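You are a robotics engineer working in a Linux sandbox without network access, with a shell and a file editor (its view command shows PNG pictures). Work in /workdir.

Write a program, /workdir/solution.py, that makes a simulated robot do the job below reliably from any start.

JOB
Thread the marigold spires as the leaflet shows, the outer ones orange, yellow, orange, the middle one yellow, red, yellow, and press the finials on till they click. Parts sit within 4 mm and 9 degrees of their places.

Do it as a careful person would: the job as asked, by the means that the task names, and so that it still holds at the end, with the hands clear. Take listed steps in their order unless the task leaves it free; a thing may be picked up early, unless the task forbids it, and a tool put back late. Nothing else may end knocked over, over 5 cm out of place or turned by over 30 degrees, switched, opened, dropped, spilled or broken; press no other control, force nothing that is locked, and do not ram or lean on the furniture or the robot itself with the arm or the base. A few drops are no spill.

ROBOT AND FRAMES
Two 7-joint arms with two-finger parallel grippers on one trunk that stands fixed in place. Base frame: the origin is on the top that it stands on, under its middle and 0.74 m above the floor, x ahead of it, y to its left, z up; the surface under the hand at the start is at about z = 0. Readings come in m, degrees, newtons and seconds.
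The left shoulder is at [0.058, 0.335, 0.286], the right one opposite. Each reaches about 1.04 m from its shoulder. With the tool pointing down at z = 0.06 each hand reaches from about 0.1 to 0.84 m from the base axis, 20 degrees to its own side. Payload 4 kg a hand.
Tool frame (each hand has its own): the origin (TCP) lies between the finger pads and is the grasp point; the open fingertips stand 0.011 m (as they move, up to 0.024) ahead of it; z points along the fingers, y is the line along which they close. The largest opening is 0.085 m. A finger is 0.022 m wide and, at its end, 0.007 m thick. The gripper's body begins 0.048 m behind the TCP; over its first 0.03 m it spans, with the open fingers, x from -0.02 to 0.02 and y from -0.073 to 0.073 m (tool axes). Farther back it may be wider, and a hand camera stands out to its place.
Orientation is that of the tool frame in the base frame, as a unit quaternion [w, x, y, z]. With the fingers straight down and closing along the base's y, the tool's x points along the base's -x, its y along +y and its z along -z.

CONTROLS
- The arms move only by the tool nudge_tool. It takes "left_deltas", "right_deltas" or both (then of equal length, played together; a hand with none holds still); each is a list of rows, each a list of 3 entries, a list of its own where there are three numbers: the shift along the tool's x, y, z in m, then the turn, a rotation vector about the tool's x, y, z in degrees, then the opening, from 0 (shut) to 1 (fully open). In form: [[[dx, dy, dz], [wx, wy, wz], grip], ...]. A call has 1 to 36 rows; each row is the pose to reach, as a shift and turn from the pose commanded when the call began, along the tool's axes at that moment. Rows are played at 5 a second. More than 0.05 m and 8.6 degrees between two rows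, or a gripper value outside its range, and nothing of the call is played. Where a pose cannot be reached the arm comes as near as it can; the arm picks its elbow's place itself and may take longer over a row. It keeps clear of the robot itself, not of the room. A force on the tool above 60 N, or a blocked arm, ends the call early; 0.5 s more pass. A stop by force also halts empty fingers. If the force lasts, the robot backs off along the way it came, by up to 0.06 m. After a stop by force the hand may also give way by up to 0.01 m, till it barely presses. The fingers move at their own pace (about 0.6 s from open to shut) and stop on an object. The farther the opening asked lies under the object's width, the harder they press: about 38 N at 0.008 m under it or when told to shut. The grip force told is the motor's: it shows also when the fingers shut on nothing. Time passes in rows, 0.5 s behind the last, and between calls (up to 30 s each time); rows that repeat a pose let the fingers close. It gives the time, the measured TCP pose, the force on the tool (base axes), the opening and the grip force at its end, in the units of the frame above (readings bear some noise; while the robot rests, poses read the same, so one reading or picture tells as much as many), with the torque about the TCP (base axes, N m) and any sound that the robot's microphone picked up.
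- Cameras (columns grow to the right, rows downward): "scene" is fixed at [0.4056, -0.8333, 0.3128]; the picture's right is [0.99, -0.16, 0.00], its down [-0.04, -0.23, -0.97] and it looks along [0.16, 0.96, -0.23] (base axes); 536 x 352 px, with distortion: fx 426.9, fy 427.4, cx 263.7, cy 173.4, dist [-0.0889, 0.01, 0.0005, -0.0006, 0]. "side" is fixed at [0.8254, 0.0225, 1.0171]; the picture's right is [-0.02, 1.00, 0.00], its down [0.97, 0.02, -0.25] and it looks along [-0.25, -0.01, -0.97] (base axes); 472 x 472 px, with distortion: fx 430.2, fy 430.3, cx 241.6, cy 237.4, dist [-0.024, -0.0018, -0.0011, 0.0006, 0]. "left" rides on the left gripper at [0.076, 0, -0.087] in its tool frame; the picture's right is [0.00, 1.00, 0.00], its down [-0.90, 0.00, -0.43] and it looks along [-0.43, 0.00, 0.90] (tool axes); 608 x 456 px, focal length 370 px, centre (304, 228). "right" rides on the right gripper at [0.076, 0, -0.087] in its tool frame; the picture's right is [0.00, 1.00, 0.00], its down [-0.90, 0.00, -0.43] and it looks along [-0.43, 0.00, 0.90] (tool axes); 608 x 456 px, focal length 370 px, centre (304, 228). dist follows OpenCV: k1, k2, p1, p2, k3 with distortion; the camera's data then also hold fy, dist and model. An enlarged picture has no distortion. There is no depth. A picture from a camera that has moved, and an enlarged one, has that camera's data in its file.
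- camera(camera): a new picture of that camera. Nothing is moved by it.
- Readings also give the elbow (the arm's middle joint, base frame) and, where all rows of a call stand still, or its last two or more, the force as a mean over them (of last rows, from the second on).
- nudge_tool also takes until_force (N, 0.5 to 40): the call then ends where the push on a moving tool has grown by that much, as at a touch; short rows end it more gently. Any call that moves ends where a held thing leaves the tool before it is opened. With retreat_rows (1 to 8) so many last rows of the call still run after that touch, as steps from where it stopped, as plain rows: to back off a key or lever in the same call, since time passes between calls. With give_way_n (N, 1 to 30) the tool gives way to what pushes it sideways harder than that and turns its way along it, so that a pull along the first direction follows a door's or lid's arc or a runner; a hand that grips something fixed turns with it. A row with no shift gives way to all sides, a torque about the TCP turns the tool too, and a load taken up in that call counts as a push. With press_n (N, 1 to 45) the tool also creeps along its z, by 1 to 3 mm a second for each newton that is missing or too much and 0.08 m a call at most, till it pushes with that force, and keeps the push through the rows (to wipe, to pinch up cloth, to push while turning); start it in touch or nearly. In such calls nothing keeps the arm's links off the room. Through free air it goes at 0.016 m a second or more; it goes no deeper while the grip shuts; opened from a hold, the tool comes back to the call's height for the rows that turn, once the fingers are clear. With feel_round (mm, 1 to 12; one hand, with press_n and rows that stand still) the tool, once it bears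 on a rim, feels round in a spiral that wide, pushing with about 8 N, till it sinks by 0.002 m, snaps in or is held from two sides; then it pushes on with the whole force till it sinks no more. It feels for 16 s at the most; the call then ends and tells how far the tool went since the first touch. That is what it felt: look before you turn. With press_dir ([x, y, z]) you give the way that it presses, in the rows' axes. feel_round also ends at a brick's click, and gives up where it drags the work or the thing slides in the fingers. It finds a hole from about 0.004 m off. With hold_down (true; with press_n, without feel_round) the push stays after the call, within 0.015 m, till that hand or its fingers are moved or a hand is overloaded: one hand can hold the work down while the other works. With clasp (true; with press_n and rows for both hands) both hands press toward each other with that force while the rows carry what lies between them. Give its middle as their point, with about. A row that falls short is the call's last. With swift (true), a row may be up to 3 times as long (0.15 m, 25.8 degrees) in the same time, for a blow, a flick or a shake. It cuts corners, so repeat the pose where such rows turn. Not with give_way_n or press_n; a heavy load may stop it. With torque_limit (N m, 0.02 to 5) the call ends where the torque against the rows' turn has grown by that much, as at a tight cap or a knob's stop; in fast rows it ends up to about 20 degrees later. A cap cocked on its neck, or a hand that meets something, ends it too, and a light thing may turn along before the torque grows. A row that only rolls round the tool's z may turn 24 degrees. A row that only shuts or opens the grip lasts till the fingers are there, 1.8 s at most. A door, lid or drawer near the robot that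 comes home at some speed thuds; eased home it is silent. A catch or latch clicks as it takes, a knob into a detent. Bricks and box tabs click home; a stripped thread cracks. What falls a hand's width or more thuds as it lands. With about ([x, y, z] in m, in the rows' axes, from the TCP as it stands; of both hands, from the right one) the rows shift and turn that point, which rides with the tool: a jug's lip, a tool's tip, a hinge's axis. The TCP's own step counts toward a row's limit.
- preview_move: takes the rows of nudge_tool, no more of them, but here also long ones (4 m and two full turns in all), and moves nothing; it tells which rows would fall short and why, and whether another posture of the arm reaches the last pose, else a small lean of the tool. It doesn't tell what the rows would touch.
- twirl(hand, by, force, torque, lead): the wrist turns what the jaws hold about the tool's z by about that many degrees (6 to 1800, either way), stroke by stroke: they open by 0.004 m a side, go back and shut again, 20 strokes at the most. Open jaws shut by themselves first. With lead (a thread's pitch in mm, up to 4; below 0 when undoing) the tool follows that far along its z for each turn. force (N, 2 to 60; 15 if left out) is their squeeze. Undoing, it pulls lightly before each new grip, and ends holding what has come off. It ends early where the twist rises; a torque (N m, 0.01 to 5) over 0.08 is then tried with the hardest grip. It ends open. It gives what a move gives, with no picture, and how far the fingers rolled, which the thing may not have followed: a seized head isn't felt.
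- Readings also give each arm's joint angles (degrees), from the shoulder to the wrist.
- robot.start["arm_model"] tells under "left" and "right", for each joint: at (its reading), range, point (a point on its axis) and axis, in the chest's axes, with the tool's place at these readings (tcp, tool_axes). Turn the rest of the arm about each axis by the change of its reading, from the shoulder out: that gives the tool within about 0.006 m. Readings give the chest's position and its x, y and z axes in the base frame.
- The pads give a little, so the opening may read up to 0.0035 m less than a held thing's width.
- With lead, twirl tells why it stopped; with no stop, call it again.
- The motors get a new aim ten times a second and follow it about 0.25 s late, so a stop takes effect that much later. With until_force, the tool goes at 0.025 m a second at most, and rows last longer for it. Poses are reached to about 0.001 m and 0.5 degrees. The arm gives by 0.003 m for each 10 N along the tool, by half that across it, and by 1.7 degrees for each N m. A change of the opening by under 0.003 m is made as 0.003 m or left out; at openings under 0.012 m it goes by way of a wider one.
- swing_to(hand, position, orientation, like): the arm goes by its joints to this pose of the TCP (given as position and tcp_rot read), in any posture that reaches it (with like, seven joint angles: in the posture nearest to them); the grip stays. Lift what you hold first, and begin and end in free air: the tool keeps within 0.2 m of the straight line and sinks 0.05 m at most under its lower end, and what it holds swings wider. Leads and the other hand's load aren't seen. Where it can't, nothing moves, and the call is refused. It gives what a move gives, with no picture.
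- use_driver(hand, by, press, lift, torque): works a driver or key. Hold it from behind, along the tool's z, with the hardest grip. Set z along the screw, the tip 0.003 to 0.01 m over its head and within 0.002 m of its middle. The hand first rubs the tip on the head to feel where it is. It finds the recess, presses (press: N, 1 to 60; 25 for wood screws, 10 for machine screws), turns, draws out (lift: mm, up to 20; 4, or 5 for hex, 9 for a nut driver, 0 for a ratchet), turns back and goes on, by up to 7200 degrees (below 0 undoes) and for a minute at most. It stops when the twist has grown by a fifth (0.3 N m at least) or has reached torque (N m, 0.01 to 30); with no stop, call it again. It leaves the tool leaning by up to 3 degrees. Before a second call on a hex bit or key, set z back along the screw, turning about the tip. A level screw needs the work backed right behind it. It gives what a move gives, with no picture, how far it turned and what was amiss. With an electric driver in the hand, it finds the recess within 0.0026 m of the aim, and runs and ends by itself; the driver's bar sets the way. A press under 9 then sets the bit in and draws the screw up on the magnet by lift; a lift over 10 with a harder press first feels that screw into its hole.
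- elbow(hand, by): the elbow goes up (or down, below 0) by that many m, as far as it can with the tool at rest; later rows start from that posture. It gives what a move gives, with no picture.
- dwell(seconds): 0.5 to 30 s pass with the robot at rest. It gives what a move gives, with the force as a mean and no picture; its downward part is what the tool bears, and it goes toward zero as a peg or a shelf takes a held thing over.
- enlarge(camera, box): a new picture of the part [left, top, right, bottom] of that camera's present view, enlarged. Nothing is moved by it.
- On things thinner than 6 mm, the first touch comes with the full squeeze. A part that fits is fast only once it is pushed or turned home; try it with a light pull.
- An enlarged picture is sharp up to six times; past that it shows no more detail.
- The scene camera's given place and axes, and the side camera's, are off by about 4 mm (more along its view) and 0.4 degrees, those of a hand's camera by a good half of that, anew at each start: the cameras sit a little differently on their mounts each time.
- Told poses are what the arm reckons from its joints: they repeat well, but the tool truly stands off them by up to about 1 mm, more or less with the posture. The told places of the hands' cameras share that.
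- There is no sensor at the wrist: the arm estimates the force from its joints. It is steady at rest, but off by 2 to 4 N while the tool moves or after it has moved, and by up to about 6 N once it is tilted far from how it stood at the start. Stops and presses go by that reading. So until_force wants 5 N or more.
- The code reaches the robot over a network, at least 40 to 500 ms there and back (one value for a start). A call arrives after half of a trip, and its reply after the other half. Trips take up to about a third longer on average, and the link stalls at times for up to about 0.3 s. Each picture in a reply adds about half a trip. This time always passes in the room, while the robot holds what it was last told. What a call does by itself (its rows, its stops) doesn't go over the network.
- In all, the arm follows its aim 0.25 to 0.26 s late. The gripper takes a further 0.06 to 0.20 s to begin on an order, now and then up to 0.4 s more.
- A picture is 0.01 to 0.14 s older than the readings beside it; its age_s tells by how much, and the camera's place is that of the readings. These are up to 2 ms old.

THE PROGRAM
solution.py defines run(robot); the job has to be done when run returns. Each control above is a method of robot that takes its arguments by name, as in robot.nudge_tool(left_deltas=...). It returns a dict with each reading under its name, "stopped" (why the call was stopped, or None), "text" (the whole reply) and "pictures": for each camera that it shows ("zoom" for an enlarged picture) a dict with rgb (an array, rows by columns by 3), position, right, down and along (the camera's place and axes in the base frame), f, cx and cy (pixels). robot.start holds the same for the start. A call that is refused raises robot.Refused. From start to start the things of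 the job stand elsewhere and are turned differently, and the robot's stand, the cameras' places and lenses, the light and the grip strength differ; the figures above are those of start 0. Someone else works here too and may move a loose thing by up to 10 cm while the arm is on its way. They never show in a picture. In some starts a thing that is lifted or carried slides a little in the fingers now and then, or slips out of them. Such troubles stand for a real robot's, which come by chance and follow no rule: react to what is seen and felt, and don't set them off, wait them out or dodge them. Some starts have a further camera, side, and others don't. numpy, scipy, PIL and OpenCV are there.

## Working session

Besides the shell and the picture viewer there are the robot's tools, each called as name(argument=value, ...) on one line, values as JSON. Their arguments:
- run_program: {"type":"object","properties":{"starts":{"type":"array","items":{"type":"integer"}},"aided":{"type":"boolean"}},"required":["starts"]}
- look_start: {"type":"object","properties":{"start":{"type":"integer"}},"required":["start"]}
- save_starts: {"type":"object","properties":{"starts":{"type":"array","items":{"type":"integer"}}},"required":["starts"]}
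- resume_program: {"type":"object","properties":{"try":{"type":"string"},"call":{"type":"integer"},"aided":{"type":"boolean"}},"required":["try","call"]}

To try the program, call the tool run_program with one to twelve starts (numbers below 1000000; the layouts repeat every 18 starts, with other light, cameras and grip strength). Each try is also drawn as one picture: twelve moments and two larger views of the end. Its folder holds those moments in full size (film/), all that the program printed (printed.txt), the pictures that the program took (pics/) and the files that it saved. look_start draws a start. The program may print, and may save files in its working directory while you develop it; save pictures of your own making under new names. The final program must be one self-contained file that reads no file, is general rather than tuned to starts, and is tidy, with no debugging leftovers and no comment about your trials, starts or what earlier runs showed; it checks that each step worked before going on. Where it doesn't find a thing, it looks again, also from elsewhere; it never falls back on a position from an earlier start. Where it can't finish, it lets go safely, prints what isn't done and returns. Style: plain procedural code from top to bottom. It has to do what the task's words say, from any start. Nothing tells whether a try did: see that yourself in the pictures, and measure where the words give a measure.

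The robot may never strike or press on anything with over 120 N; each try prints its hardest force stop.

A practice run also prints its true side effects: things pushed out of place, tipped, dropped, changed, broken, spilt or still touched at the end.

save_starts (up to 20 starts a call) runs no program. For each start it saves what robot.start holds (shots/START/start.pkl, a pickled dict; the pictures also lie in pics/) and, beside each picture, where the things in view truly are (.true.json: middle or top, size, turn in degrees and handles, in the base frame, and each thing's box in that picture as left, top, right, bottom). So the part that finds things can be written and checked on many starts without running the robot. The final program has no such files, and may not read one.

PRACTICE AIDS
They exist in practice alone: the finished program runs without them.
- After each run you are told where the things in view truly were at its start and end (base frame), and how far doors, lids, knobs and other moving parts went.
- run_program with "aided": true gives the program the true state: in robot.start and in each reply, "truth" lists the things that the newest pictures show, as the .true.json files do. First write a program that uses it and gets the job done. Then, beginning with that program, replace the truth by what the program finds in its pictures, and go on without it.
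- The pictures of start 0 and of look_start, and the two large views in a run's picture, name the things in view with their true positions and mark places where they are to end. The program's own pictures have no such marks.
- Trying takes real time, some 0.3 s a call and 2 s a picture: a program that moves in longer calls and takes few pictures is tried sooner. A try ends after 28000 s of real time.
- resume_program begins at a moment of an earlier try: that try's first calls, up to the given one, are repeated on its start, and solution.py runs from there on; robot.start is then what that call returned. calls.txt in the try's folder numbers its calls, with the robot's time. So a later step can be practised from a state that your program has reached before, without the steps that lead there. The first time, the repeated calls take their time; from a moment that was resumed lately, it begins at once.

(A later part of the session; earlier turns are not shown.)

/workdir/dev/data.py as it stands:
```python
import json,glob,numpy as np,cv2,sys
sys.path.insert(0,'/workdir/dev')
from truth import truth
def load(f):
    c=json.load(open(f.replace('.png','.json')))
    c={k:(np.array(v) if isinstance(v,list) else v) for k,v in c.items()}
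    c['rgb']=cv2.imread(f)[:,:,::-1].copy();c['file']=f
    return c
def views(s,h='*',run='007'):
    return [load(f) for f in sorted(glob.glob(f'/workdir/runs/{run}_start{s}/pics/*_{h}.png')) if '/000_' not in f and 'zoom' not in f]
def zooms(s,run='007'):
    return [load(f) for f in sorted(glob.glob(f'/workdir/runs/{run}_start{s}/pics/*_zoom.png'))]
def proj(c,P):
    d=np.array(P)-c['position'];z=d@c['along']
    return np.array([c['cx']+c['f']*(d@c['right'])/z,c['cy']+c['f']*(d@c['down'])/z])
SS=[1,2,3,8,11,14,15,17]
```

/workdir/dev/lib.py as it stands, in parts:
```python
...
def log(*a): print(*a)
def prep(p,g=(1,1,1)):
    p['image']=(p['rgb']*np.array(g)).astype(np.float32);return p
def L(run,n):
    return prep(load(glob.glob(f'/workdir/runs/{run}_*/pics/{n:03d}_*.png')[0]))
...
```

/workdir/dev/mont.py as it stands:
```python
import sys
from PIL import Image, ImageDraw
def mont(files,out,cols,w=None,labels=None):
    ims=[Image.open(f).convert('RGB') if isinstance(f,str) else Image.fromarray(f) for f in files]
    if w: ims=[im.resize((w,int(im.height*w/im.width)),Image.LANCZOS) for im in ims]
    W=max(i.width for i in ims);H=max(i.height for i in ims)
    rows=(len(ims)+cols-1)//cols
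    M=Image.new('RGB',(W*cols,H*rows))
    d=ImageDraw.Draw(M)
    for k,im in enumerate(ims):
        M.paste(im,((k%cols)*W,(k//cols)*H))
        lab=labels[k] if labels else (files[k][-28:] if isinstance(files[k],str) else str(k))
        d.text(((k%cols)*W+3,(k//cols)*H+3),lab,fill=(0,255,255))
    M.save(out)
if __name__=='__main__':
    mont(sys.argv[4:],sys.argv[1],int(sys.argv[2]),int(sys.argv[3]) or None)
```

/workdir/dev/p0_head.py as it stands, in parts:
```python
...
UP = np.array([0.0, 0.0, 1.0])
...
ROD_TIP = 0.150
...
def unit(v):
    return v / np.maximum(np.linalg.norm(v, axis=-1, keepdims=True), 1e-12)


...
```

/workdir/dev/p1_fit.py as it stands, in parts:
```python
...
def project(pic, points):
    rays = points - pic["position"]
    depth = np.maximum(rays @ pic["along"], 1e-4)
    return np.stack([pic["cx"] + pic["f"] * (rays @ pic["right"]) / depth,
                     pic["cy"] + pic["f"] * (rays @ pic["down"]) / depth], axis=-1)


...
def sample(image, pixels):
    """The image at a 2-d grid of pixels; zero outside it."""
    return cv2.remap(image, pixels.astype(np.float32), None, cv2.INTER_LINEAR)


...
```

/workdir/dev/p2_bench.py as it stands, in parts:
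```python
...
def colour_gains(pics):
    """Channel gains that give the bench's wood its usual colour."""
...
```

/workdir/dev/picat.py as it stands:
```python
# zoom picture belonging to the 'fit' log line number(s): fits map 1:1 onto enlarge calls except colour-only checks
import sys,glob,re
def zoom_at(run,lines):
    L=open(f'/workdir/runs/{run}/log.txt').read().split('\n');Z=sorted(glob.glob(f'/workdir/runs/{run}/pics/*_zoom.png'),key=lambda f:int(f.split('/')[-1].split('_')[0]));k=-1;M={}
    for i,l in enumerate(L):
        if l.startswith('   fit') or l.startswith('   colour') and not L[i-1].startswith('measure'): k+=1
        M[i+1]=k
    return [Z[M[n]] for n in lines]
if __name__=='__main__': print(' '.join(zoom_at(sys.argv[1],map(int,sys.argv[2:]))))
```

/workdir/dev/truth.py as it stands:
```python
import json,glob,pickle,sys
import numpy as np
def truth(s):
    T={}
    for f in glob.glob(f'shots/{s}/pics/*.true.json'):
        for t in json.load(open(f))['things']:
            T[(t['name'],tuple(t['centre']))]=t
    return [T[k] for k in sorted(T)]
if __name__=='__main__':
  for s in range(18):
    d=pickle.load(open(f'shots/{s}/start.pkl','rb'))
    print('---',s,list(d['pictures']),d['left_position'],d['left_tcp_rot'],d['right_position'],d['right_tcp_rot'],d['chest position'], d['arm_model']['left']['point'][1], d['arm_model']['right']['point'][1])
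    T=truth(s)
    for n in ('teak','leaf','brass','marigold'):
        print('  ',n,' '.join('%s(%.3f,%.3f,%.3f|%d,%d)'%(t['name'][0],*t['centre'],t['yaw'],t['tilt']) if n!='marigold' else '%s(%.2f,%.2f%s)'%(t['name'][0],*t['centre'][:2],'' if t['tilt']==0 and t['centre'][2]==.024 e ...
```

```bash
cd /workdir; sed -n 704,776p runs/017_start29/log.txt | cut -c1-230
```

```text
===  finial rod [0.5454, -0.0807, 0.15] from [0.475, -0.1875, 0.008]
swing right [0.475, -0.1875, 0.22] err [0.2, 0.3, -0.1] dq [56, 15, 19, 13, -2, -29, -38] off [-1, 0, 0, 0, 0, 0, 1] dt=8.0  t=785
move right 1 [0.4751, -0.1874, 0.1844] err [-0.3, -0.8, 0.3] 0.2 F [0.2, -0.1, -0.1] 0.0364 0.0 [19, 25, 0, 99, 0, 57, -19] eo=0.00  t=786
move right 2 [0.475, -0.1875, 0.149] err [0.1, 0.5, -0.2] 0.2 F [-0.5, -0.2, 0.7] 0.0364 0.0 [19, 28, 0, 102, 0, 51, -19] eo=0.00  t=789
   fit [0.4739, -0.1692, 0.0174] [0.0157, -0.9977, 0.0656] agree 0.87 painted 1.00
measure finial [0.4742, -0.1902, 0.0187] tilt 86.2 az -89 truth (1.6, [-0.8, -1.2, 0.7], 87)
move right 2 [0.4751, -0.187, 0.22] err [0.2, -0.3, 0.8] 0.1 F [1.1, -1.2, 0.1] 0.0364 0.1 [19, 22, 0, 95, 0, 62, -19] eo=0.00  t=792
swing right [0.4747, -0.2192, 0.22] err [0.1, -0.0, -0.4] dq [-22, 0, 0, 7, -30, -1, 129] off [-2, 0, -2, 0, 1, 0, 0] dt=7.3  t=799
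move right 1 [0.4748, -0.2192, 0.1849] err [-0.3, 0.4, -0.3] 0.1 F [0.0, -1.2, 0.6] 0.0364 0.0 [-6, 25, -3, 105, -30, 55, 113] eo=0.01  t=800
move right 4 [0.4747, -0.2192, 0.0807] err [-0.7, -0.4, 0.5] 0.4 F [0.2, -1.1, -0.5] 0.0364 0.0 [-8, 37, -6, 111, -37, 40, 124] eo=0.02  t=805
   fit [0.4739, -0.1689, 0.0179] [0.0117, -0.9982, 0.0583] agree 0.92 painted 0.98
measure finial [0.4741, -0.1898, 0.0192] tilt 86.7 az -89 truth (1.7, [-0.9, -0.8, 1.2], 87)
grasp right slant 60 direct True cost 3.2883 z [-0.007, 0.4421, -0.897] x [-0.0141, 0.8968, 0.4421]
move right 2 [0.4744, -0.2123, 0.0671] err [-0.1, 0.4, -0.2] 0.3 F [0.0, -2.2, 0.0] 0.0364 0.1 [-8, 39, -7, 112, -38, 38, 125] eo=0.03  t=806
move right 7 [0.4742, -0.1966, 0.0358] err [0.4, -0.2, 0.6] 0.1 F [0.4, -1.9, 0.6] 0.0364 0.0 [-8, 43, -9, 112, -41, 32, 128] eo=0.04  t=808
   fit [0.4739, -0.1687, 0.0175] [0.0107, -0.9979, 0.0636] agree 0.93 painted 0.98
measure finial [0.4741, -0.1897, 0.0188] tilt 86.4 az -89 truth (1.4, [-0.9, -0.7, 0.8], 87)
move right 4 [0.4746, -0.1968, 0.0364] err [-0.1, -0.1, -0.3] 0.0 F [0.3, -2.1, 0.7] 0.0213 36.9 [-8, 43, -10, 112, -41, 32, 128] eo=0.04  t=811
move right 3 [0.4745, -0.1969, 0.0761] err [0.0, 0.3, 0.1] 0.0 F [-0.8, -0.9, -1.1] 0.0213 36.7 [-6, 37, -6, 112, -39, 38, 124] eo=0.02  t=812
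move right 4 [0.4745, -0.1966, 0.22] err [-0.2, -0.6, 0.5] 0.0 F [-0.8, -1.3, -2.1] 0.0213 36.5 [-4, 22, -3, 103, -30, 59, 108] eo=0.01  t=814
swing right [0.5318, -0.108, 0.22] err [0.2, -0.3, 0.2] dq [3, 31, 3, -35, -19, 37, -156] off [0, 0, 1, 0, 0, 1, 1] dt=9.3  t=823
move right 2 [0.5318, -0.108, 0.196] err [-0.5, 0.4, -0.4] 0.5 F [0.4, -2.1, -1.2] 0.0213 36.6 [0, 55, 1, 69, -49, 96, -45] eo=0.00  t=825
   fit [0.5217, -0.094, 0.1656] [0.0238, 0.005, 0.9997] agree 0.86 painted 0.86
measure finial [0.5222, -0.0939, 0.1866] tilt 1.4 az 12 truth (1.2, [-0.8, -0.9, -0.4], 1)
held [17.6916, 1.2484, 29.393] [-0.862, -0.0182, -0.5065]
   fit [0.5442, -0.0804, 0.1494] [0.0024, 0.0015, 1.0] agree 0.57 painted 1.00
move right 3 [0.5759, -0.0821, 0.1976] err [-0.3, 0.4, -0.1] 0.5 F [-0.3, -3.1, -0.8] 0.0213 37.1 [1, 60, 0, 56, -51, 98, -51] eo=0.00  t=828
   fit [0.548, -0.0795, 0.1476] [0.0025, 0.0022, 1.0] agree 0.77 painted 0.73
rod [0.5412, -0.0713, 0.15] moved [-4.2135, 9.4455, 0.0] miss [2.302, 4.6197]
move right 3 [0.55, -0.0851, 0.1872] err [0.4, -0.7, 0.3] 0.2 F [0.3, -1.2, -0.9] 0.0213 37.0 [1, 57, 0, 65, -50, 94, -47] eo=0.00  t=830
   fit [0.5415, -0.072, 0.1574] [-0.0014, 0.0008, 1.0] agree 0.89 painted 0.87
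measure finial [0.5415, -0.072, 0.1784] tilt 0.1 az 150 truth (1.2, [-0.5, -1.0, 0.4], 1)
held [17.5789, 1.327, 29.4053] [-0.8611, -0.0159, -0.5083]
move right 1 [0.5501, -0.085, 0.1871] err [0.4, 0.2, 0.3] 0.2 F [0.1, -1.5, -0.9] 0.0213 37.0 [1, 57, 0, 65, -50, 94, -47] eo=0.00  t=831
move right 4 [0.5501, -0.085, 0.1721] err [-0.2, 0.5, -0.5] 0.2 F [-1.1, -1.9, -0.4] 0.0213 37.3 [1, 59, 0, 65, -50, 93, -46] eo=0.00  t=832
move right 2 [0.5499, -0.0845, 0.1696] err [0.1, -0.1, 0.6] 0.0 F [-1.0, -2.3, 1.2] 0.0213 37.0 [1, 59, 0, 65, -50, 93, -46] eo=0.00  t=833
move right 2 [0.55, -0.0846, 0.1682] err [0.0, 0.0, 1.9] 0.2 F [-1.5, -2.3, 4.5] 0.0213 36.5 [1, 59, 0, 65, -50, 93, -46] eo=0.00  t=834
move right 2 [0.55, -0.0846, 0.1681] err [0.1, 0.1, 2.0] 0.1 F [-1.7, -2.8, 7.9] 0.0213 36.4 [1, 59, 0, 65, -50, 93, -46] eo=0.00  t=836
move right 2 [0.5501, -0.0845, 0.1681] err [0.3, 0.1, 1.8] 0.2 F [-2.0, -2.9, 10.9] 0.0213 36.6 [1, 59, 0, 65, -50, 94, -46] eo=0.00  t=836
move right 2 [0.5504, -0.0844, 0.1679] err [-0.1, 0.0, 1.9] 0.3 F [-2.4, -2.5, 13.9] 0.0213 37.1 [1, 59, 0, 65, -50, 94, -45] eo=0.00  t=838
move right 2 [0.5503, -0.0844, 0.1678] err [0.2, 0.3, 1.9] 0.3 F [-2.3, -2.5, 15.3] 0.0213 36.9 [1, 59, 0, 65, -50, 94, -45] eo=0.00  t=839
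move right 2 [0.5505, -0.0841, 0.1677] err [-0.3, 1.1, 1.0] 0.3 F [-2.8, -1.3, 17.9] 0.0213 36.7 [1, 59, 0, 65, -50, 93, -45] eo=0.00  t=840
move right 2 [0.5502, -0.083, 0.1667] err [-0.3, 0.9, 1.2] 0.2 F [-3.3, -0.1, 18.7] 0.0213 36.5 [1, 60, 0, 65, -50, 93, -45] eo=0.00  t=841
move right 2 [0.5499, -0.0821, 0.1659] err [-0.6, 1.3, 0.7] 0.2 F [-5.1, 1.2, 20.5] 0.0213 36.5 [1, 60, 0, 65, -50, 93, -44] eo=0.00  t=842
move right 2 [0.5493, -0.0808, 0.1646] err [-0.4, 1.1, 1.3] 0.2 F [-4.9, 2.5, 21.5] 0.0213 36.9 [1, 60, 0, 65, -50, 93, -44] eo=0.00  t=843
move right 2 [0.5489, -0.0797, 0.1639] err [-1.5, 1.8, 0.0] 0.3 F [-6.9, 5.0, 21.1] 0.0213 36.9 [1, 60, 0, 65, -50, 93, -44] eo=0.01  t=844
move right 2 [0.5474, -0.0779, 0.1619] err [-2.1, 2.5, -1.6] 0.2 F [-8.8, 8.0, 19.6] 0.0213 37.3 [2, 60, 0, 66, -50, 93, -44] eo=0.00  t=845
move right 2 [0.5453, -0.0754, 0.173] err [1.7, -5.4, -11.4] 1.2 F [-5.4, 3.8, 1.8] 0.0213 36.4 [2, 60, 0, 66, -50, 93, -45] eo=0.00  t=846
move right 4 [0.547, -0.0808, 0.1616] err [-0.2, -0.1, -0.1] 0.2 F [-1.2, -1.2, -0.6] 0.0357 0.2 [2, 60, 0, 66, -50, 93, -45] eo=0.00  t=848
move right 3 [0.5683, -0.1184, 0.1865] err [2.5, -4.1, -0.0] 0.6 F [-0.7, -1.0, 0.3] 0.0357 0.0 [-2, 60, 1, 58, -48, 99, -48] eo=0.00  t=849
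   fit [0.5464, -0.0663, 0.1394] [0.062, 0.0543, 0.9966] agree 0.36 painted 0.08
move right 1 [0.5708, -0.1225, 0.22] err [-0.6, 0.4, -0.3] 0.1 F [-0.6, -1.3, -0.9] 0.0357 0.1 [-2, 58, 0, 57, -49, 102, -51] eo=0.00  t=850
swing right [0.4, -0.46, 0.4] err [-0.5, -0.3, -0.4] dq [-18, -51, 0, 26, 49, -11, 71] off [1, 0, 3, 0, 0, 0, 1] dt=4.4  t=855
move right 2 [0.4, -0.46, 0.4] err [0.1, 0.0, 0.2] 0.2 F [1.0, -1.3, 0.9] 0.0357 0.1 [-19, 7, 3, 82, 0, 91, 22] eo=0.00  t=856
move left 7 [0.34, 0.235, 0.39] err [-0.7, 0.4, 0.0] 0.2 F [0.9, -0.2, 1.6] 0.0851 0.0 [-24, -6, -41, 95, 0, 85, -41] eo=0.03  t=858
move right 7 [0.34, -0.235, 0.39] err [-0.7, 0.8, -0.6] 0.4 F [0.2, -1.0, -0.2] 0.0847 0.2 [-1, -6, -16, 97, -2, 84, 10] eo=0.02  t=858
move left 5 [0.47, 0.145, 0.4] err [-0.2, -0.7, -0.5] 0.3 F [0.3, -0.1, 1.3] 0.0851 0.0 [-2, 24, -46, 65, 18, 97, -64] eo=0.08  t=860
move right 5 [0.47, -0.145, 0.4] err [0.3, -0.6, -0.1] 0.1 F [0.1, 0.2, 0.6] 0.0847 0.0 [10, 21, -23, 66, 8, 95, -6] eo=0.04  t=860
move left 7 [0.51, 0.375, 0.4] err [0.1, 1.1, -0.3] 0.3 F [0.8, -0.8, 0.7] 0.0851 0.1 [-31, 24, -42, 65, 16, 96, -32] eo=0.07  t=863
move right 7 [0.51, -0.375, 0.4] err [0.5, -1.0, 0.6] 0.1 F [0.3, 0.2, 0.3] 0.0847 0.0 [-16, 20, -16, 65, 6, 95, 26] eo=0.03  t=863
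move left 7 [0.6, 0.145, 0.39] err [0.2, -0.9, -0.1] 0.2 F [0.0, 1.3, -1.4] 0.0851 0.0 [8, 29, -39, 65, 41, 83, -69] eo=0.08  t=865
move right 7 [0.6, -0.145, 0.39] err [-0.5, 1.1, 0.1] 0.2 F [-0.1, -0.9, -0.1] 0.0847 0.1 [3, 19, -21, 75, 5, 62, 2] eo=0.04  t=865
move left 5 [0.64, 0.285, 0.37] err [-0.1, 0.2, -0.4] 0.4 F [0.2, 2.2, -2.8] 0.0851 0.1 [-4, 18, -32, 93, 56, 52, -77] eo=0.05  t=867
move right 5 [0.64, -0.285, 0.37] err [-0.8, -0.2, 0.0] 0.4 F [-0.2, -0.9, -1.1] 0.0847 0.0 [-38, 16, -40, 97, -17, 31, 39] eo=0.06  t=867
move left 5 [0.6, 0.435, 0.39] err [-0.6, -0.6, 0.1] 0.2 F [0.4, 0.1, -0.7] 0.0851 0.0 [-34, 19, -39, 78, 25, 66, -32] eo=0.06  t=869
move right 5 [0.6, -0.435, 0.39] err [-0.4, -0.3, 0.0] 0.5 F [0.4, -1.3, -1.0] 0.0847 0.0 [-41, 22, -31, 73, -5, 68, 40] eo=0.06  t=869
move left 6 [0.4, 0.46, 0.4] err [-0.1, -1.0, -0.1] 0.7 F [2.1, -0.8, 1.2] 0.0851 0.0 [-58, 10, -46, 81, 7, 91, 12] eo=0.05  t=872
move right 6 [0.4, -0.46, 0.4] err [0.6, 0.0, 0.9] 0.2 F [0.2, -1.0, -0.8] 0.0847 0.0 [-40, 8, -22, 81, 3, 91, 18] eo=0.02  t=872
plinth 0.81 [0.5283, -0.0036, 0.0] 106
leaflet 2.60/0.97 [0.4526, 0.2653, 0.0] 60
mat 0.92 [0.7224, 0.2179, 0.0] 34
mat 0.71 [0.3628, -0.1858, 0.0] 42
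survey [('finial', [0.36, -0.243], 0.69), ('finial', [0.385, -0.205], 0.7), ('finial', [0.457, -0.1], 0.75)]
```

```bash
cd /workdir/dev; cat lib.py; cat > rodset.py <<'EOF'
# collect rod sightings made in line_up: picture, camera error, prior tip, fitted foot, stack
import sys,glob,re,pickle,numpy as np
sys.path.insert(0,'/workdir/dev')
from picat import zoom_at
def collect(pattern):
    out=[]
    for d in sorted(glob.glob('/workdir/runs/'+pattern)):
        run=d.split('/')[-1];L=open(d+'/log.txt').read().split('\n');cam={};hand=None;kind=None
        Z=zoom_at(run,range(1,len(L)+1))
        for i,l in enumerate(L):
            if l.startswith(('move','swing ')) and l.split()[1] in('left','right'): hand=l.split()[1]
            if l.startswith('calibrate'): cam[l.split()[1]]=np.array(eval(re.findall(r'\[.*?\]',l)[2]))/1000
            if l.startswith('==='): kind=l.split()[1]
            if l.startswith('rod '):
                tip,moved,miss=[np.array(eval(x)) for x in re.findall(r'\[.*?\]',l)]
                lines=[j for j in range(i-4,i) if L[j].startswith('   fit') and not L[j+1].startswith('measure')][-2:]
                out.append(dict(run=run,line=i+1,hand=hand,cam=cam[hand].copy(),kind=kind,tip=tip,prior=tip-moved/1000,miss=miss,files=[Z[j] for j in lines],fits=[np.array(eval(re.findall(r'\[.*?\]',L[j])[0])) for j in lines],agree=[float(L[j].split()[-3]) for j in lines]))
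    return out
if __name__=='__main__':
    S=collect('01[67]_*');pickle.dump(S,open('/workdir/dev/rodset.pkl','wb'))
    for k in('leaf','orange','yellow','red','finial'):
        m=[s['miss'].max() for s in S if s['kind']==k];print(k,len(m),(np.array(m)>1.5).sum())
EOF
python3 rodset.py
cat > t12.py <<'EOF'
from lib import *
import pickle,sys
from mont import mont
S=[s for s in pickle.load(open('rodset.pkl','rb')) if s['miss'].max()>2.5]
ims=[];lab=[]
for s in S[int(sys.argv[1]):int(sys.argv[2])]:
    for f,fit,a,m in zip(s['files'],s['fits'],s['agree'],s['miss']):
        p=load(f);A=np.column_stack([p['right'],p['down'],p['along']]);p['position']=p['position']+A@s['cam']
        im=p['rgb'].copy()
        for q,c in((fit,(0,255,255)),(s['prior'],(255,0,255))):
            cv2.drawMarker(im,tuple(project(p,q).astype(int).tolist()),c,cv2.MARKER_CROSS,14,1)
        ims.append(im);lab.append(f"{s['run']}:{s['line']} {s['kind']} a{a} m{m:.1f}")
mont(ims,'/tmp/m.png',4,400,lab)
EOF
python3 t12.py 0 8
```

```text
import glob,sys
sys.path.insert(0,'/workdir/dev')
for _f in sorted(glob.glob('/workdir/dev/p[0-9]_*.py')): exec(compile(open(_f).read(),_f,'exec'))
from data import load,views,zooms,truth,SS
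from mont import mont
np.set_printoptions(precision=4,suppress=True,linewidth=150)
def log(*a): print(*a)
def prep(p,g=(1,1,1)):
    p['image']=(p['rgb']*np.array(g)).astype(np.float32);return p
def L(run,n):
    return prep(load(glob.glob(f'/workdir/runs/{run}_*/pics/{n:03d}_*.png')[0]))
def draw(pic,shape,f,im=None):
    im=pic['rgb'].copy() if im is None else im
    if f is not None:
        for u in edge_pixels(pic,shape['outline'],f['foot'],f['axis'])[1]: cv2.circle(im,tuple(np.round(u*16).astype(int)),16,(0,255,255),-1,cv2.LINE_AA,4)
    return im
leaf 37 1
orange 52 5
yellow 49 9
red 12 3
finial 39 17
```

View /tmp/m.png

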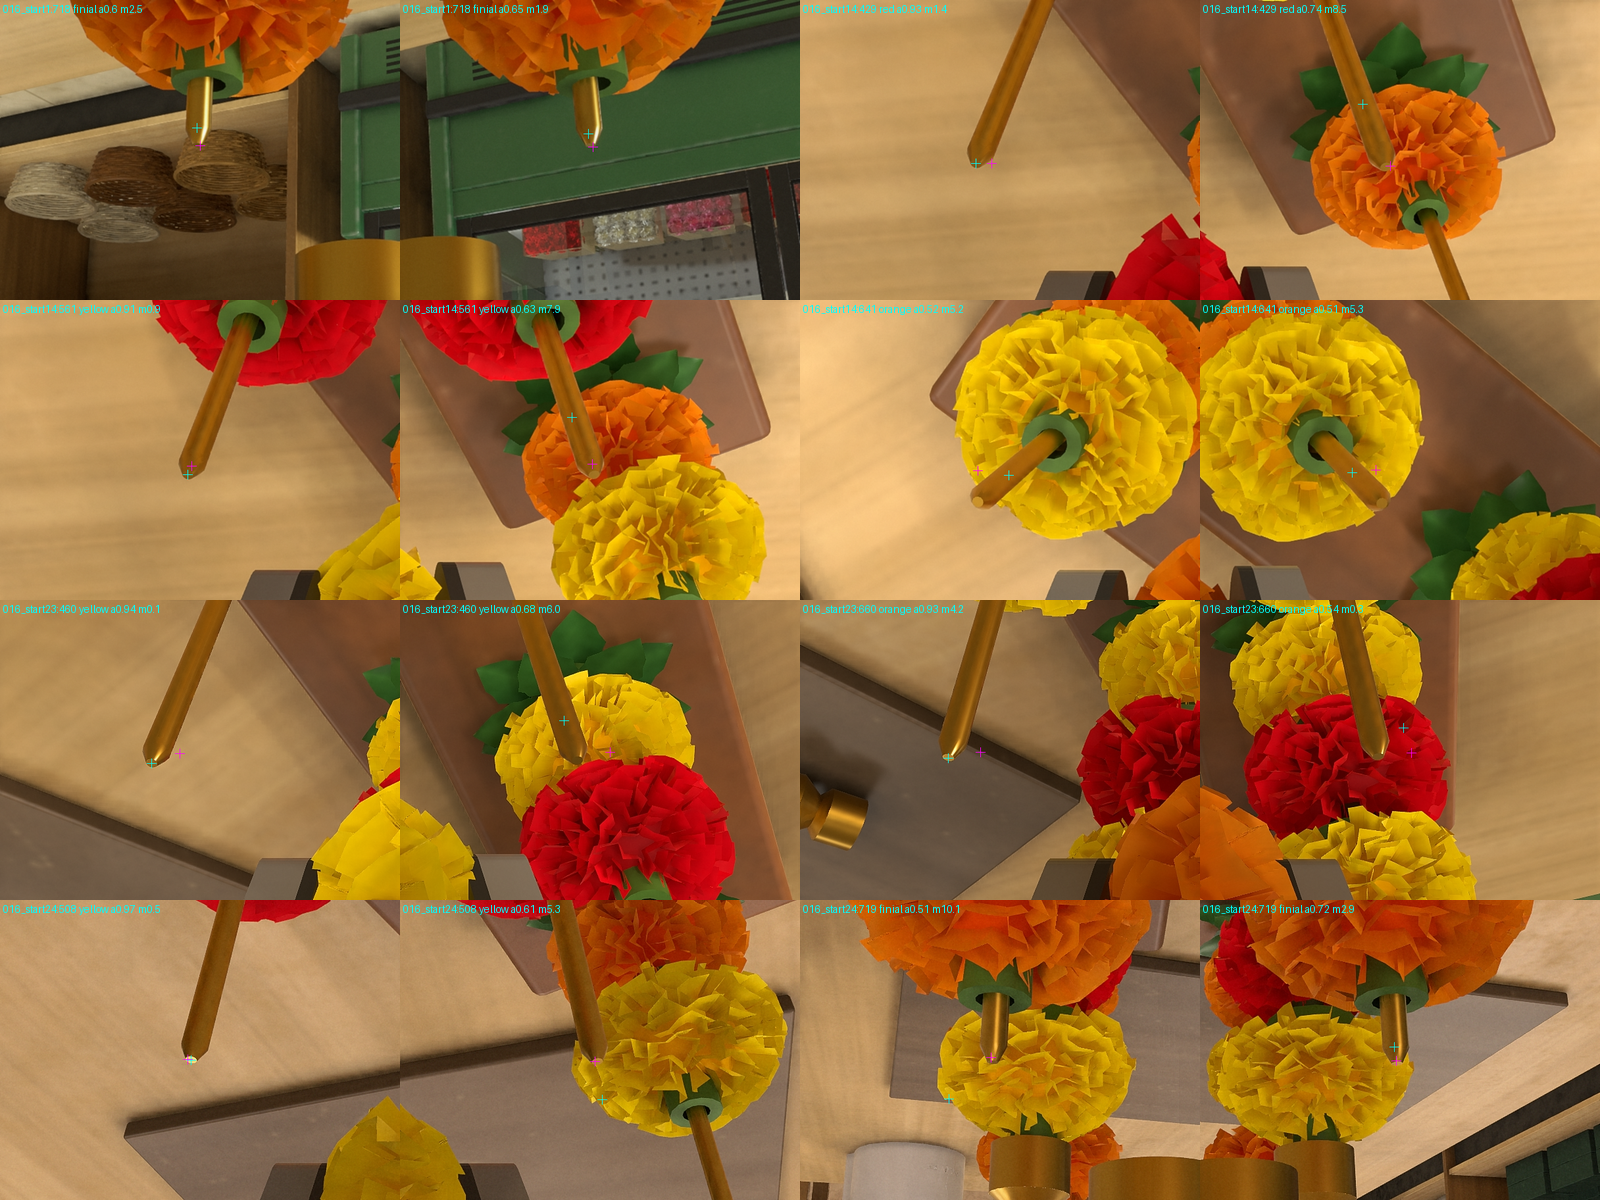

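```bash
cd /workdir/dev; cat data.py; cat > t13.py <<'EOF'
# label each sighting with the consensus place of its rod (same hand if possible) and cache the pictures
from lib import *
import pickle,re
S=pickle.load(open('rodset.pkl','rb'));out=[];G={}
for run in sorted({s['run'] for s in S}):
    R=[s for s in S if s['run']==run];n,st=run.split('_start')
    Lg=open(f'/workdir/runs/{run}/log.txt').read().split('\n')
    for s in R:
        if run=='017_start29' and s['line']>740: near=[t for t in R if t['line']>740]
        else: near=[t for t in R if not(run=='017_start29' and t['line']>740)]
        near=[t for t in near if np.linalg.norm(t['tip']-s['prior'])<0.02 and t['miss'].max()<1.3]
        same=[t for t in near if t['hand']==s['hand']] or near
        if not same: continue
        tip=np.median([t['tip'] for t in same],axis=0)
        done=sum(1 for t in R if t['line']<s['line'] and np.linalg.norm(t['prior']-s['prior'])<0.03 and t['kind']!=s['kind'] )
        order={'leaf':0,'finial':4}.get(s['kind'])
        if order is None:
            ks=[];[ks.append(t['kind']) for t in R if t['line']<=s['line'] and np.linalg.norm(t['prior']-s['prior'])<0.03 and (not ks or ks[-1]!=t['kind'])];order=len(ks)-1
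        top=0.028+[0,.016,.048,.080,.112][order]
        if (run,s['hand']) not in G: G[run,s['hand']]=colour_gains(views(st,s['hand'],n)[:7])
        for f in s['files']:
            p=load(f);A=np.column_stack([p['right'],p['down'],p['along']]);p['position']=p['position']+A@s['cam']
            out.append(dict(pic=p,gain=G[run,s['hand']],tip=tip,prior=s['prior'],top=top,name=f"{run[4:]}:{s['line']} {s['kind']}",own=any(t['hand']==s['hand'] for t in near),miss=s['miss'].max()))
pickle.dump(out,open('rodpics.pkl','wb'));print(len(out),np.unique([o['top'] for o in out],return_counts=True))
# chroma on the rod
for top in (0.028,0.108,0.14):
    C=[]
    for o in out:
        if abs(o['top']-top)<.001 and o['miss']<.7:
            p=prep(dict(o['pic']),o['gain']);side=unit(np.cross(UP,p['position']-o['tip']))
            pts=o['tip']-np.linspace(.004,.007,4)[:,None,None]*UP+np.linspace(-.0012,.0012,7)[None,:,None]*side
            c=sample(p['image'],project(p,pts)).reshape(-1,3)+1;C.append([np.median(c[:,1]/c[:,0]),np.median(c[:,2]/c[:,0]),np.median(c[:,0])])
    print(top,len(C));print(np.percentile(C,[2,25,50,75,98],axis=0).T)
EOF
python3 t13.py
```

```text
import json,glob,numpy as np,cv2,sys
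sys.path.insert(0,'/workdir/dev')
from truth import truth
def load(f):
    c=json.load(open(f.replace('.png','.json')))
    c={k:(np.array(v) if isinstance(v,list) else v) for k,v in c.items()}
    c['rgb']=cv2.imread(f)[:,:,::-1].copy();c['file']=f
    return c
def views(s,h='*',run='007'):
    return [load(f) for f in sorted(glob.glob(f'/workdir/runs/{run}_start{s}/pics/*_{h}.png')) if '/000_' not in f and 'zoom' not in f]
def zooms(s,run='007'):
    return [load(f) for f in sorted(glob.glob(f'/workdir/runs/{run}_start{s}/pics/*_zoom.png'))]
def proj(c,P):
    d=np.array(P)-c['position'];z=d@c['along']
    return np.array([c['cx']+c['f']*(d@c['right'])/z,c['cy']+c['f']*(d@c['down'])/z])
SS=[1,2,3,8,11,14,15,17]
378 (array([0.028, 0.044, 0.076, 0.108, 0.14 ]), array([74, 72, 72, 82, 78]))
0.028 72
[[  0.5718   0.581    0.5904   0.6061   0.6257]
 [  0.0471   0.0627   0.0746   0.0965   0.1156]
 [ 98.4216 114.7483 123.4868 130.8296 160.6486]]
0.108 48
[[  0.5595   0.5745   0.5862   0.606    0.6328]
 [  0.0369   0.0517   0.0652   0.078    0.1218]
 [ 93.2267 107.7136 121.7256 128.5511 152.7684]]
0.14 34
[[  0.6212   0.6332   0.6473   0.6635   0.6764]
 [  0.0914   0.1101   0.1194   0.1393   0.1604]
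 [ 76.8987 103.0168 111.0439 120.595  150.5536]]
```

```bash
cd /workdir/dev; cat > t14.py <<'EOF'
from lib import *
import pickle,sys
D=pickle.load(open('rodpics.pkl','rb'))
D=[o for o in D if o['miss']>1.5]
ims=[];lab=[]
for o in D[int(sys.argv[1]):int(sys.argv[2])]:
    p=prep(dict(o['pic']),o['gain']);side=unit(np.cross(UP,p['position']-o['tip']))
    pts=o['tip']+np.arange(.008,-.022,-.000125)[:,None,None]*UP+np.arange(-.01,.01,.000125)[None,:,None]*side
    r=sample(cv2.GaussianBlur(p['image'],(0,0),.9),project(p,pts))
    g,b=r[...,1]/(r[...,0]+2),r[...,2]/(r[...,0]+2)
    d=np.hypot((g-.57-.55*(b-.05).clip(0,.15))/.1,np.maximum(b-.12,0)/.2)
    ims+=[np.clip(r,0,255).astype(np.uint8),np.dstack([255/(1+d**2)]*3).astype(np.uint8)];lab+=[o['name'],'']
mont(ims,'/tmp/m.png',10,None,lab)
EOF
python3 t14.py 0 30
```

```text
(no output)
```

View /tmp/m.png

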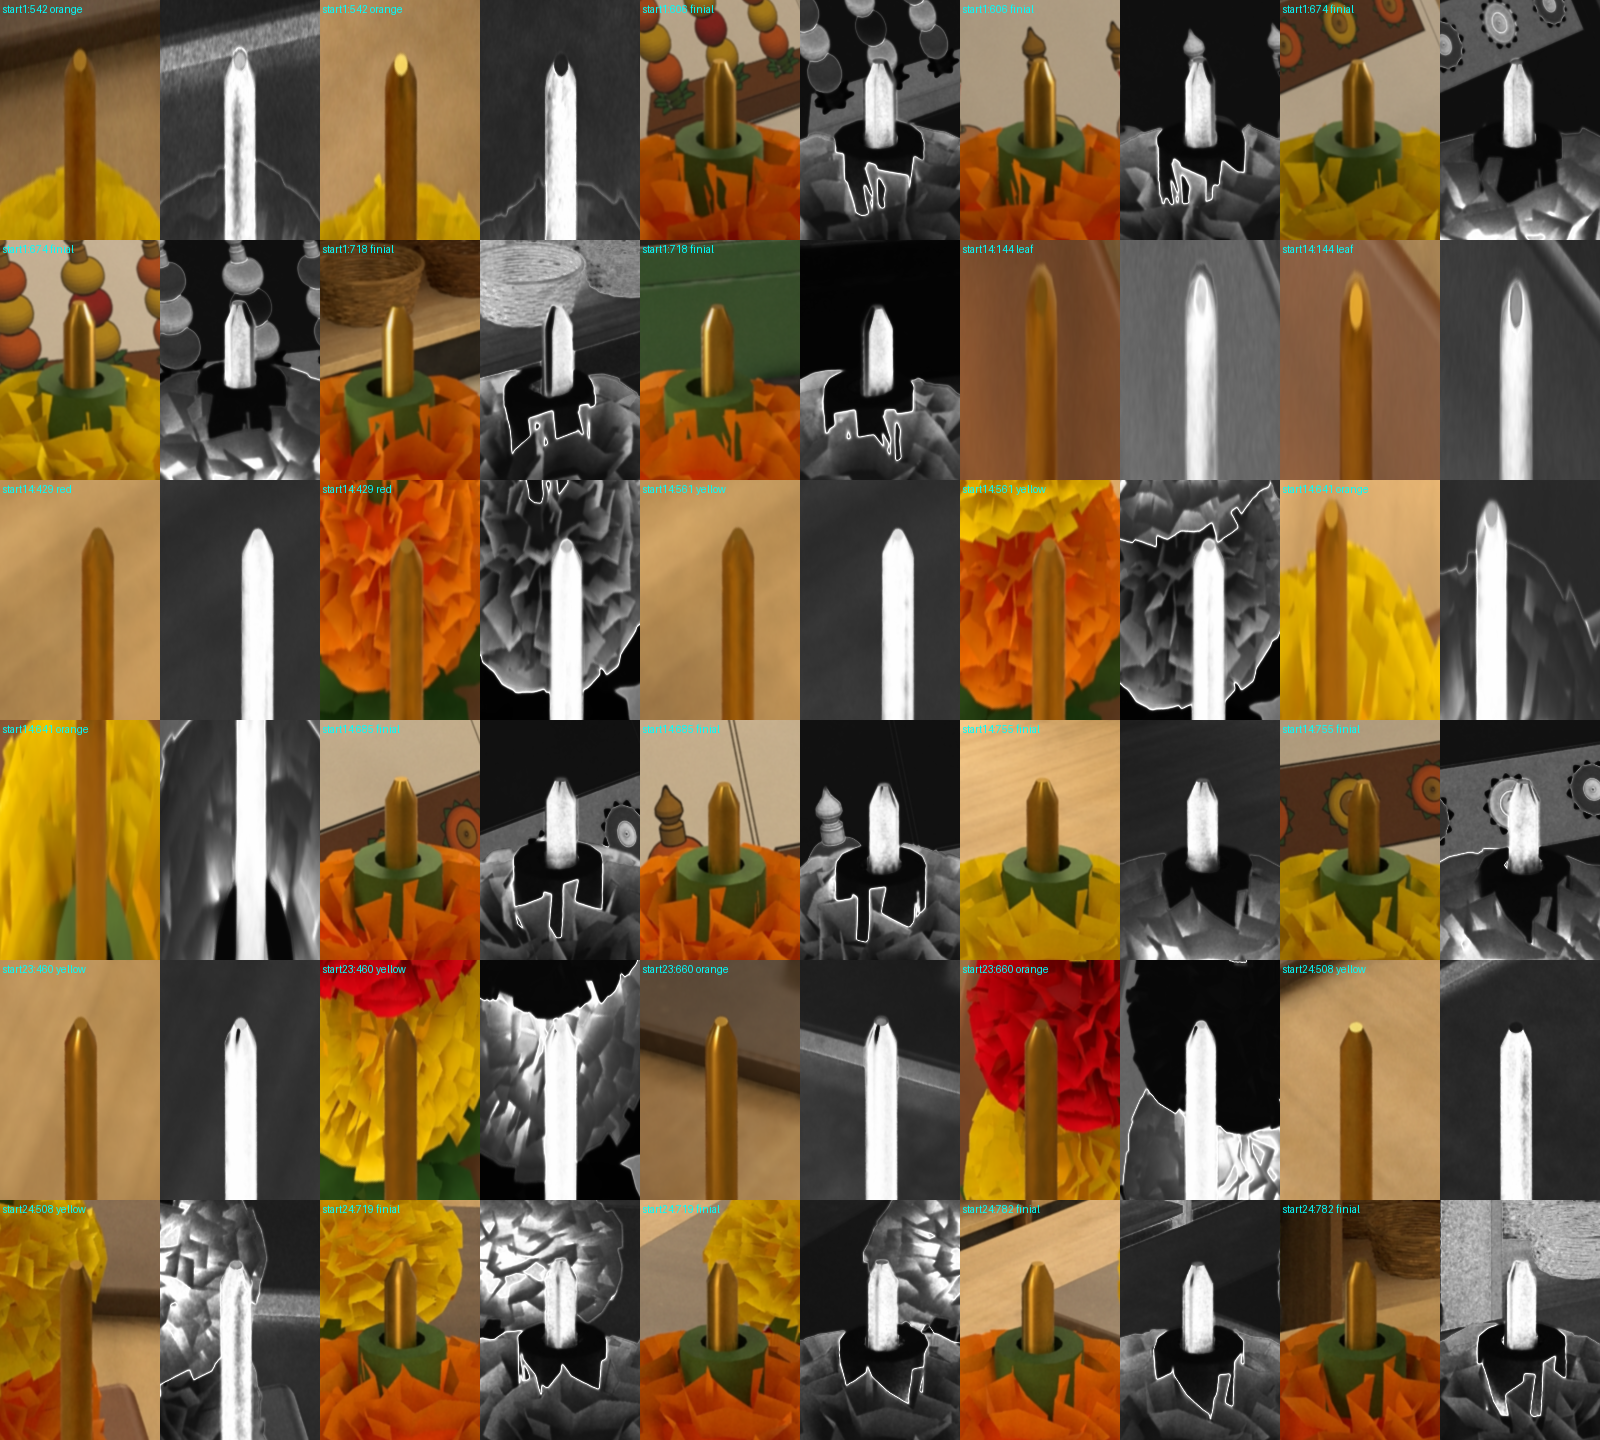

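```bash
cd /workdir/dev; cat > rodnew.py <<'EOF'
def rod_in(pic, tip, bare):
    """Where the picture shows the rod's tip, on the upright plane through its noted place; None if it doesn't.

    On that plane the rod is a straight bar. Its colour finds it, and its edges, which gleams don't hide, place it.
    """
    grain, eye = 0.0001, pic["position"] - tip
    side, steep = unit(np.cross(UP, eye)), max(eye[2] / np.hypot(*eye[:2]), 0.1)
    heights, offsets = np.arange(-0.04, 0.025, grain), np.arange(-0.02, 0.02, grain)
    view = sample(cv2.GaussianBlur(pic["image"], (0, 0), 0.9),
                  project(pic, tip + heights[:, None, None] * UP + offsets[:, None] * side))
    green, blue = np.moveaxis(view[..., 1:] / (view[..., :1] + 2), 2, 0)
    brassy = 1 / (1 + ((green - 0.55 - 0.55 * np.minimum(blue, 0.2)) / 0.1) ** 2 + (np.maximum(blue - 0.12, 0) / 0.2) ** 2)
    dx, dy = (cv2.Sobel(np.sqrt(view), cv2.CV_32F, *order) for order in ((1, 0), (0, 1)))
    edges = np.maximum(np.linalg.norm(dx, axis=2) - np.linalg.norm(dy, axis=2) * max(steep, 1), 0)
    edges = edges / (edges + EK)

    # The rod's silhouette is the union of its cross-sections.
    u, h = np.meshgrid(np.arange(-40, 41) * grain, np.arange(-bare, 0.003 + 0.001 * steep, grain))
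    levels = np.linspace(-0.003, 0, 16)[:, None, None]
    radii = np.interp(levels, [-0.003, 0], [0.002, 0.0008])
    body = (np.hypot(u, (h - levels) / steep) <= radii).any(axis=0) | (h < -0.003) & (np.abs(u) <= 0.002)
    around = cv2.dilate(body.astype(np.uint8), np.ones((int(10 + 10 * steep), 25))) > body
    flanks = (np.abs(np.abs(u) - 0.002) < 1.5 * grain) & (h < -0.003)

    def mean_over(field, mask):
        return cv2.filter2D(field, -1, (mask / mask.sum()).astype(np.float32), anchor=(40, int(bare / grain)),
                            borderType=cv2.BORDER_CONSTANT)

    end = h > -0.005
    bar = mean_over(brassy, body) - np.maximum(mean_over(brassy, around & (u < 0)), mean_over(brassy, around & (u > 0))) * AW
    point = mean_over(brassy, body & end) - mean_over(brassy, around & (np.abs(u) < 0.002))
    left, right = mean_over(edges, flanks & (u < 0)), mean_over(edges, flanks & (u > 0))
    score = bar + PW * point + EW * np.sqrt(np.maximum(left * right, 0))
    row, column = np.unravel_index(score.argmax(), score.shape)
    best = score.max()
    near = slice(max(column - 8, 0), column + 9)
    column = near.start + cv2.GaussianBlur(left * right, (0, 0), 1)[row, near].argmax()
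    rod_in.info = (best, bar[row, column], point[row, column], left[row, column], right[row, column], steep)
    return tip + heights[row] * UP + offsets[column] * side
EK, AW, PW, EW = 1.5, 0.5, 0.5, 1.5
EOF
cat > t15.py <<'EOF'
from lib import *
import lib,pickle,sys,time
lib.log=lambda *a:None
exec(open('rodnew.py').read())
for a in sys.argv[1:]: exec(a)
D=pickle.load(open('rodpics.pkl','rb'));R=[];t0=time.time();ims=[];lab=[]
for o in D:
    p=prep(dict(o['pic']),o['gain']);side=unit(np.cross(UP,p['position']-o['tip']))
    bare=np.clip(ROD_TIP-o['top']-.001,.008,.025)
    f=rod_in(p,o['prior'],bare);d=unit(f-p['position']);n=unit(np.cross(d,UP));up=np.cross(n,d)
    R.append([(p['position']-o['tip'])@n*1e3,(p['position']-o['tip'])@up*1e3,o['top'],o['own'],*rod_in.info])
    im=p['rgb'].copy()
    for q,c in((f,(0,255,255)),(o['tip'],(255,0,255))): cv2.drawMarker(im,tuple(project(p,q).astype(int).tolist()),c,cv2.MARKER_CROSS,14,1)
    ims.append(im);lab.append(o['name']+' %.1f %.1f s%.2f'%(R[-1][0],R[-1][1],R[-1][4]))
R=np.array(R);print('sec/pic',(time.time()-t0)/len(D))
for top in np.unique(R[:,2]):
    r=R[(R[:,2]==top)&(R[:,3]>0)];print(top,len(r),'lat',np.percentile(abs(r[:,0]),[50,90,100]).round(2),'vert',np.percentile(r[:,1],[0,10,50,90,100]).round(2))
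print('score',np.percentile(R[:,4:],[0,2,10,50],axis=0).T.round(2))
bad=np.argsort(-np.maximum(abs(R[:,0])*R[:,3]+.3*abs(R[:,0]),.5*abs(R[:,1])))[:12].tolist()+np.argsort(R[:,4])[:4].tolist()
mont([ims[i] for i in bad],'/tmp/m.png',4,400,[lab[i] for i in bad])
EOF
python3 t15.py
```

```text
sec/pic 0.1431995781641158
0.028 74 lat [0.05 0.23 0.7 ] vert [-1.04 -0.56 -0.03  0.3   0.93]
0.044 72 lat [0.09 0.27 0.54] vert [-1.01 -0.46 -0.08  0.22  0.34]
0.076 70 lat [0.07 0.29 0.75] vert [-0.93 -0.42 -0.    0.43  1.  ]
0.108 80 lat [0.16 0.61 3.65] vert [-1.02 -0.42 -0.01  0.36  4.41]
0.14 74 lat [0.21 0.51 0.77] vert [-1.55 -0.3   0.17  0.57  0.8 ]
score [[1.49 1.86 2.03 2.33]
 [0.27 0.5  0.67 0.77]
 [0.06 0.37 0.48 0.64]
 [0.56 0.65 0.71 0.84]
 [0.55 0.65 0.72 0.83]
 [0.1  0.1  0.35 1.63]]
```

View /tmp/m.png

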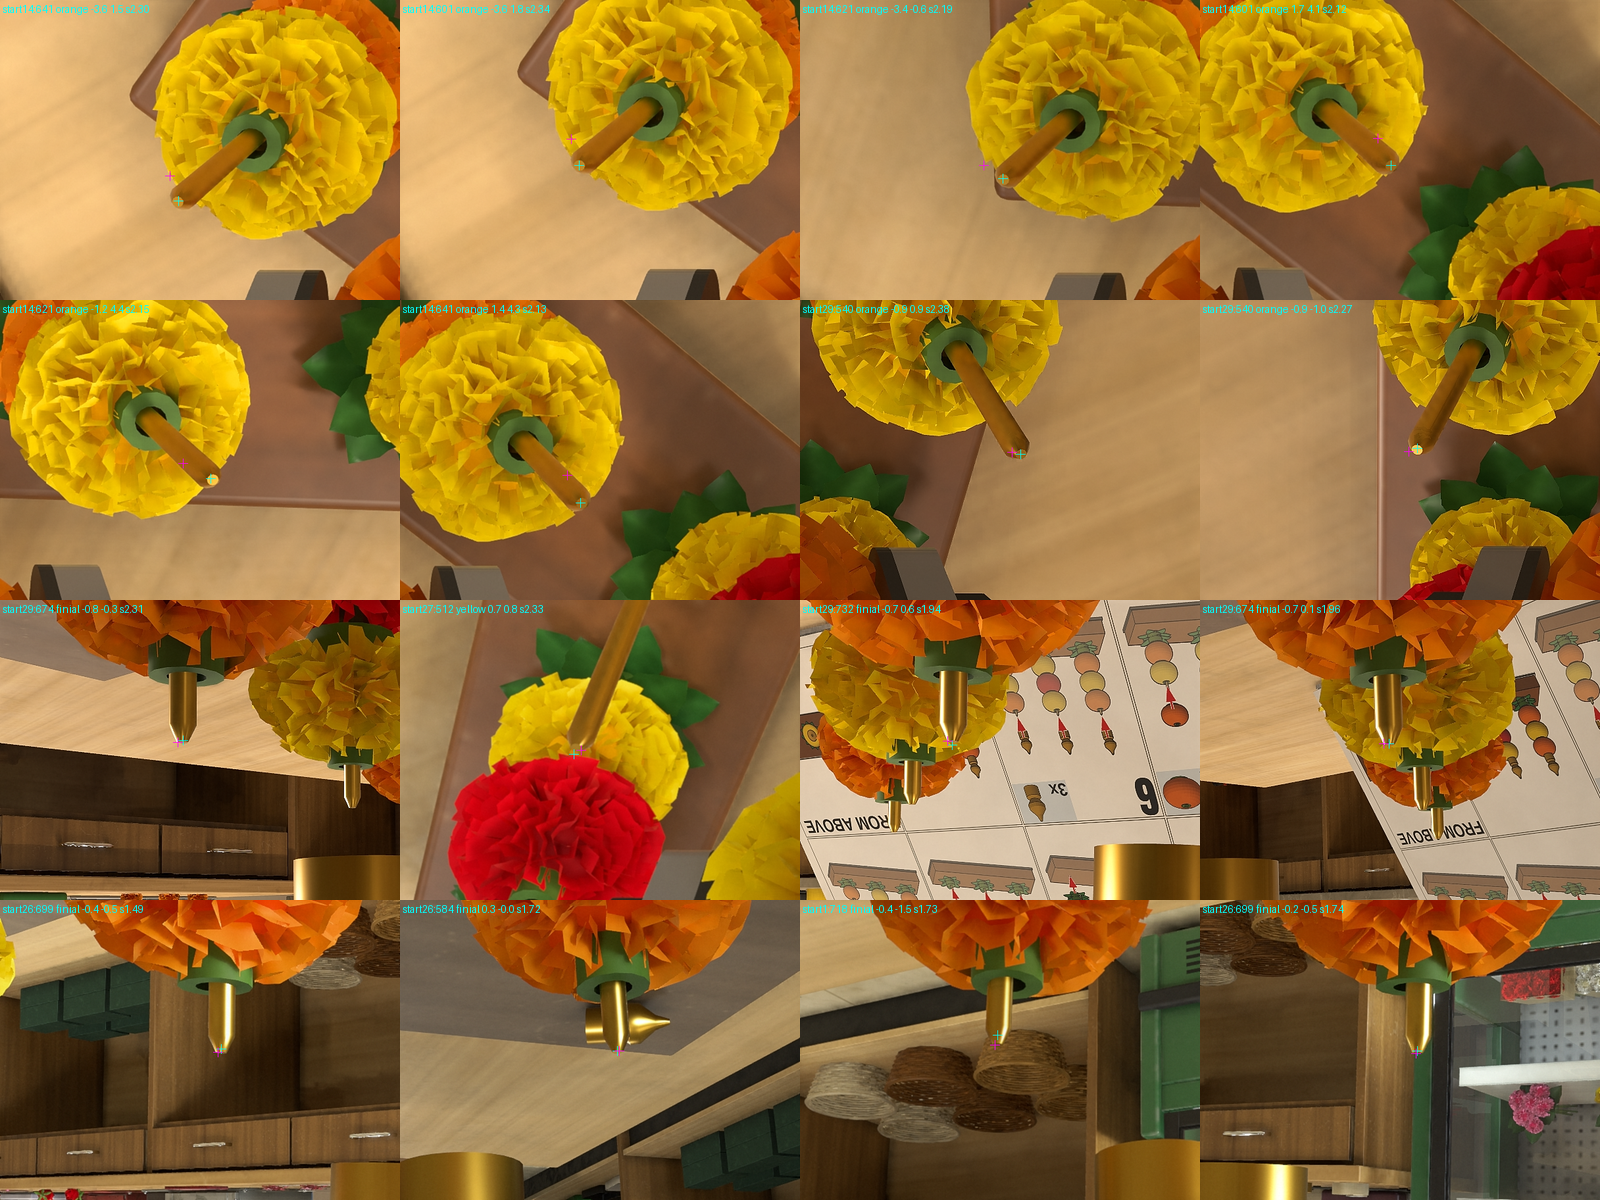

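```bash
cd /workdir/dev; cat > t16.py <<'EOF'
from lib import *
import lib,pickle,sys,time
lib.log=lambda *a:None
exec(open('rodnew.py').read())
D=pickle.load(open('rodpics.pkl','rb'));R=[];ims=[];lab=[]
for k,o in enumerate(D):
    p=prep(dict(o['pic']),o['gain']);side=unit(np.cross(UP,p['position']-o['tip']))
    bare=np.clip(ROD_TIP-o['top']-.001,.008,.025)
    f=rod_in(p,o['tip']+side*.026*(-1)**k,bare)
    R.append([o['top'],*rod_in.info])
    im=p['rgb'].copy();cv2.drawMarker(im,tuple(project(p,f).astype(int).tolist()),(0,255,255),cv2.MARKER_CROSS,14,1)
    ims.append(im);lab.append(o['name']+' %s'%np.round(R[-1][1:6],2))
R=np.array(R)
for top in np.unique(R[:,0]): print(top,np.percentile(R[R[:,0]==top,1],[50,90,97,100]).round(2))
bad=np.argsort(-R[:,1])[:12]
mont([ims[i] for i in bad],'/tmp/m.png',4,400,[lab[i] for i in bad])
EOF
python3 t16.py
```

```text
0.028 [0.32 0.65 0.77 1.12]
0.044 [0.33 0.72 0.82 0.84]
0.076 [0.33 0.86 0.98 1.17]
0.108 [0.37 0.85 0.99 1.1 ]
0.14 [1.   1.37 1.51 1.75]
```

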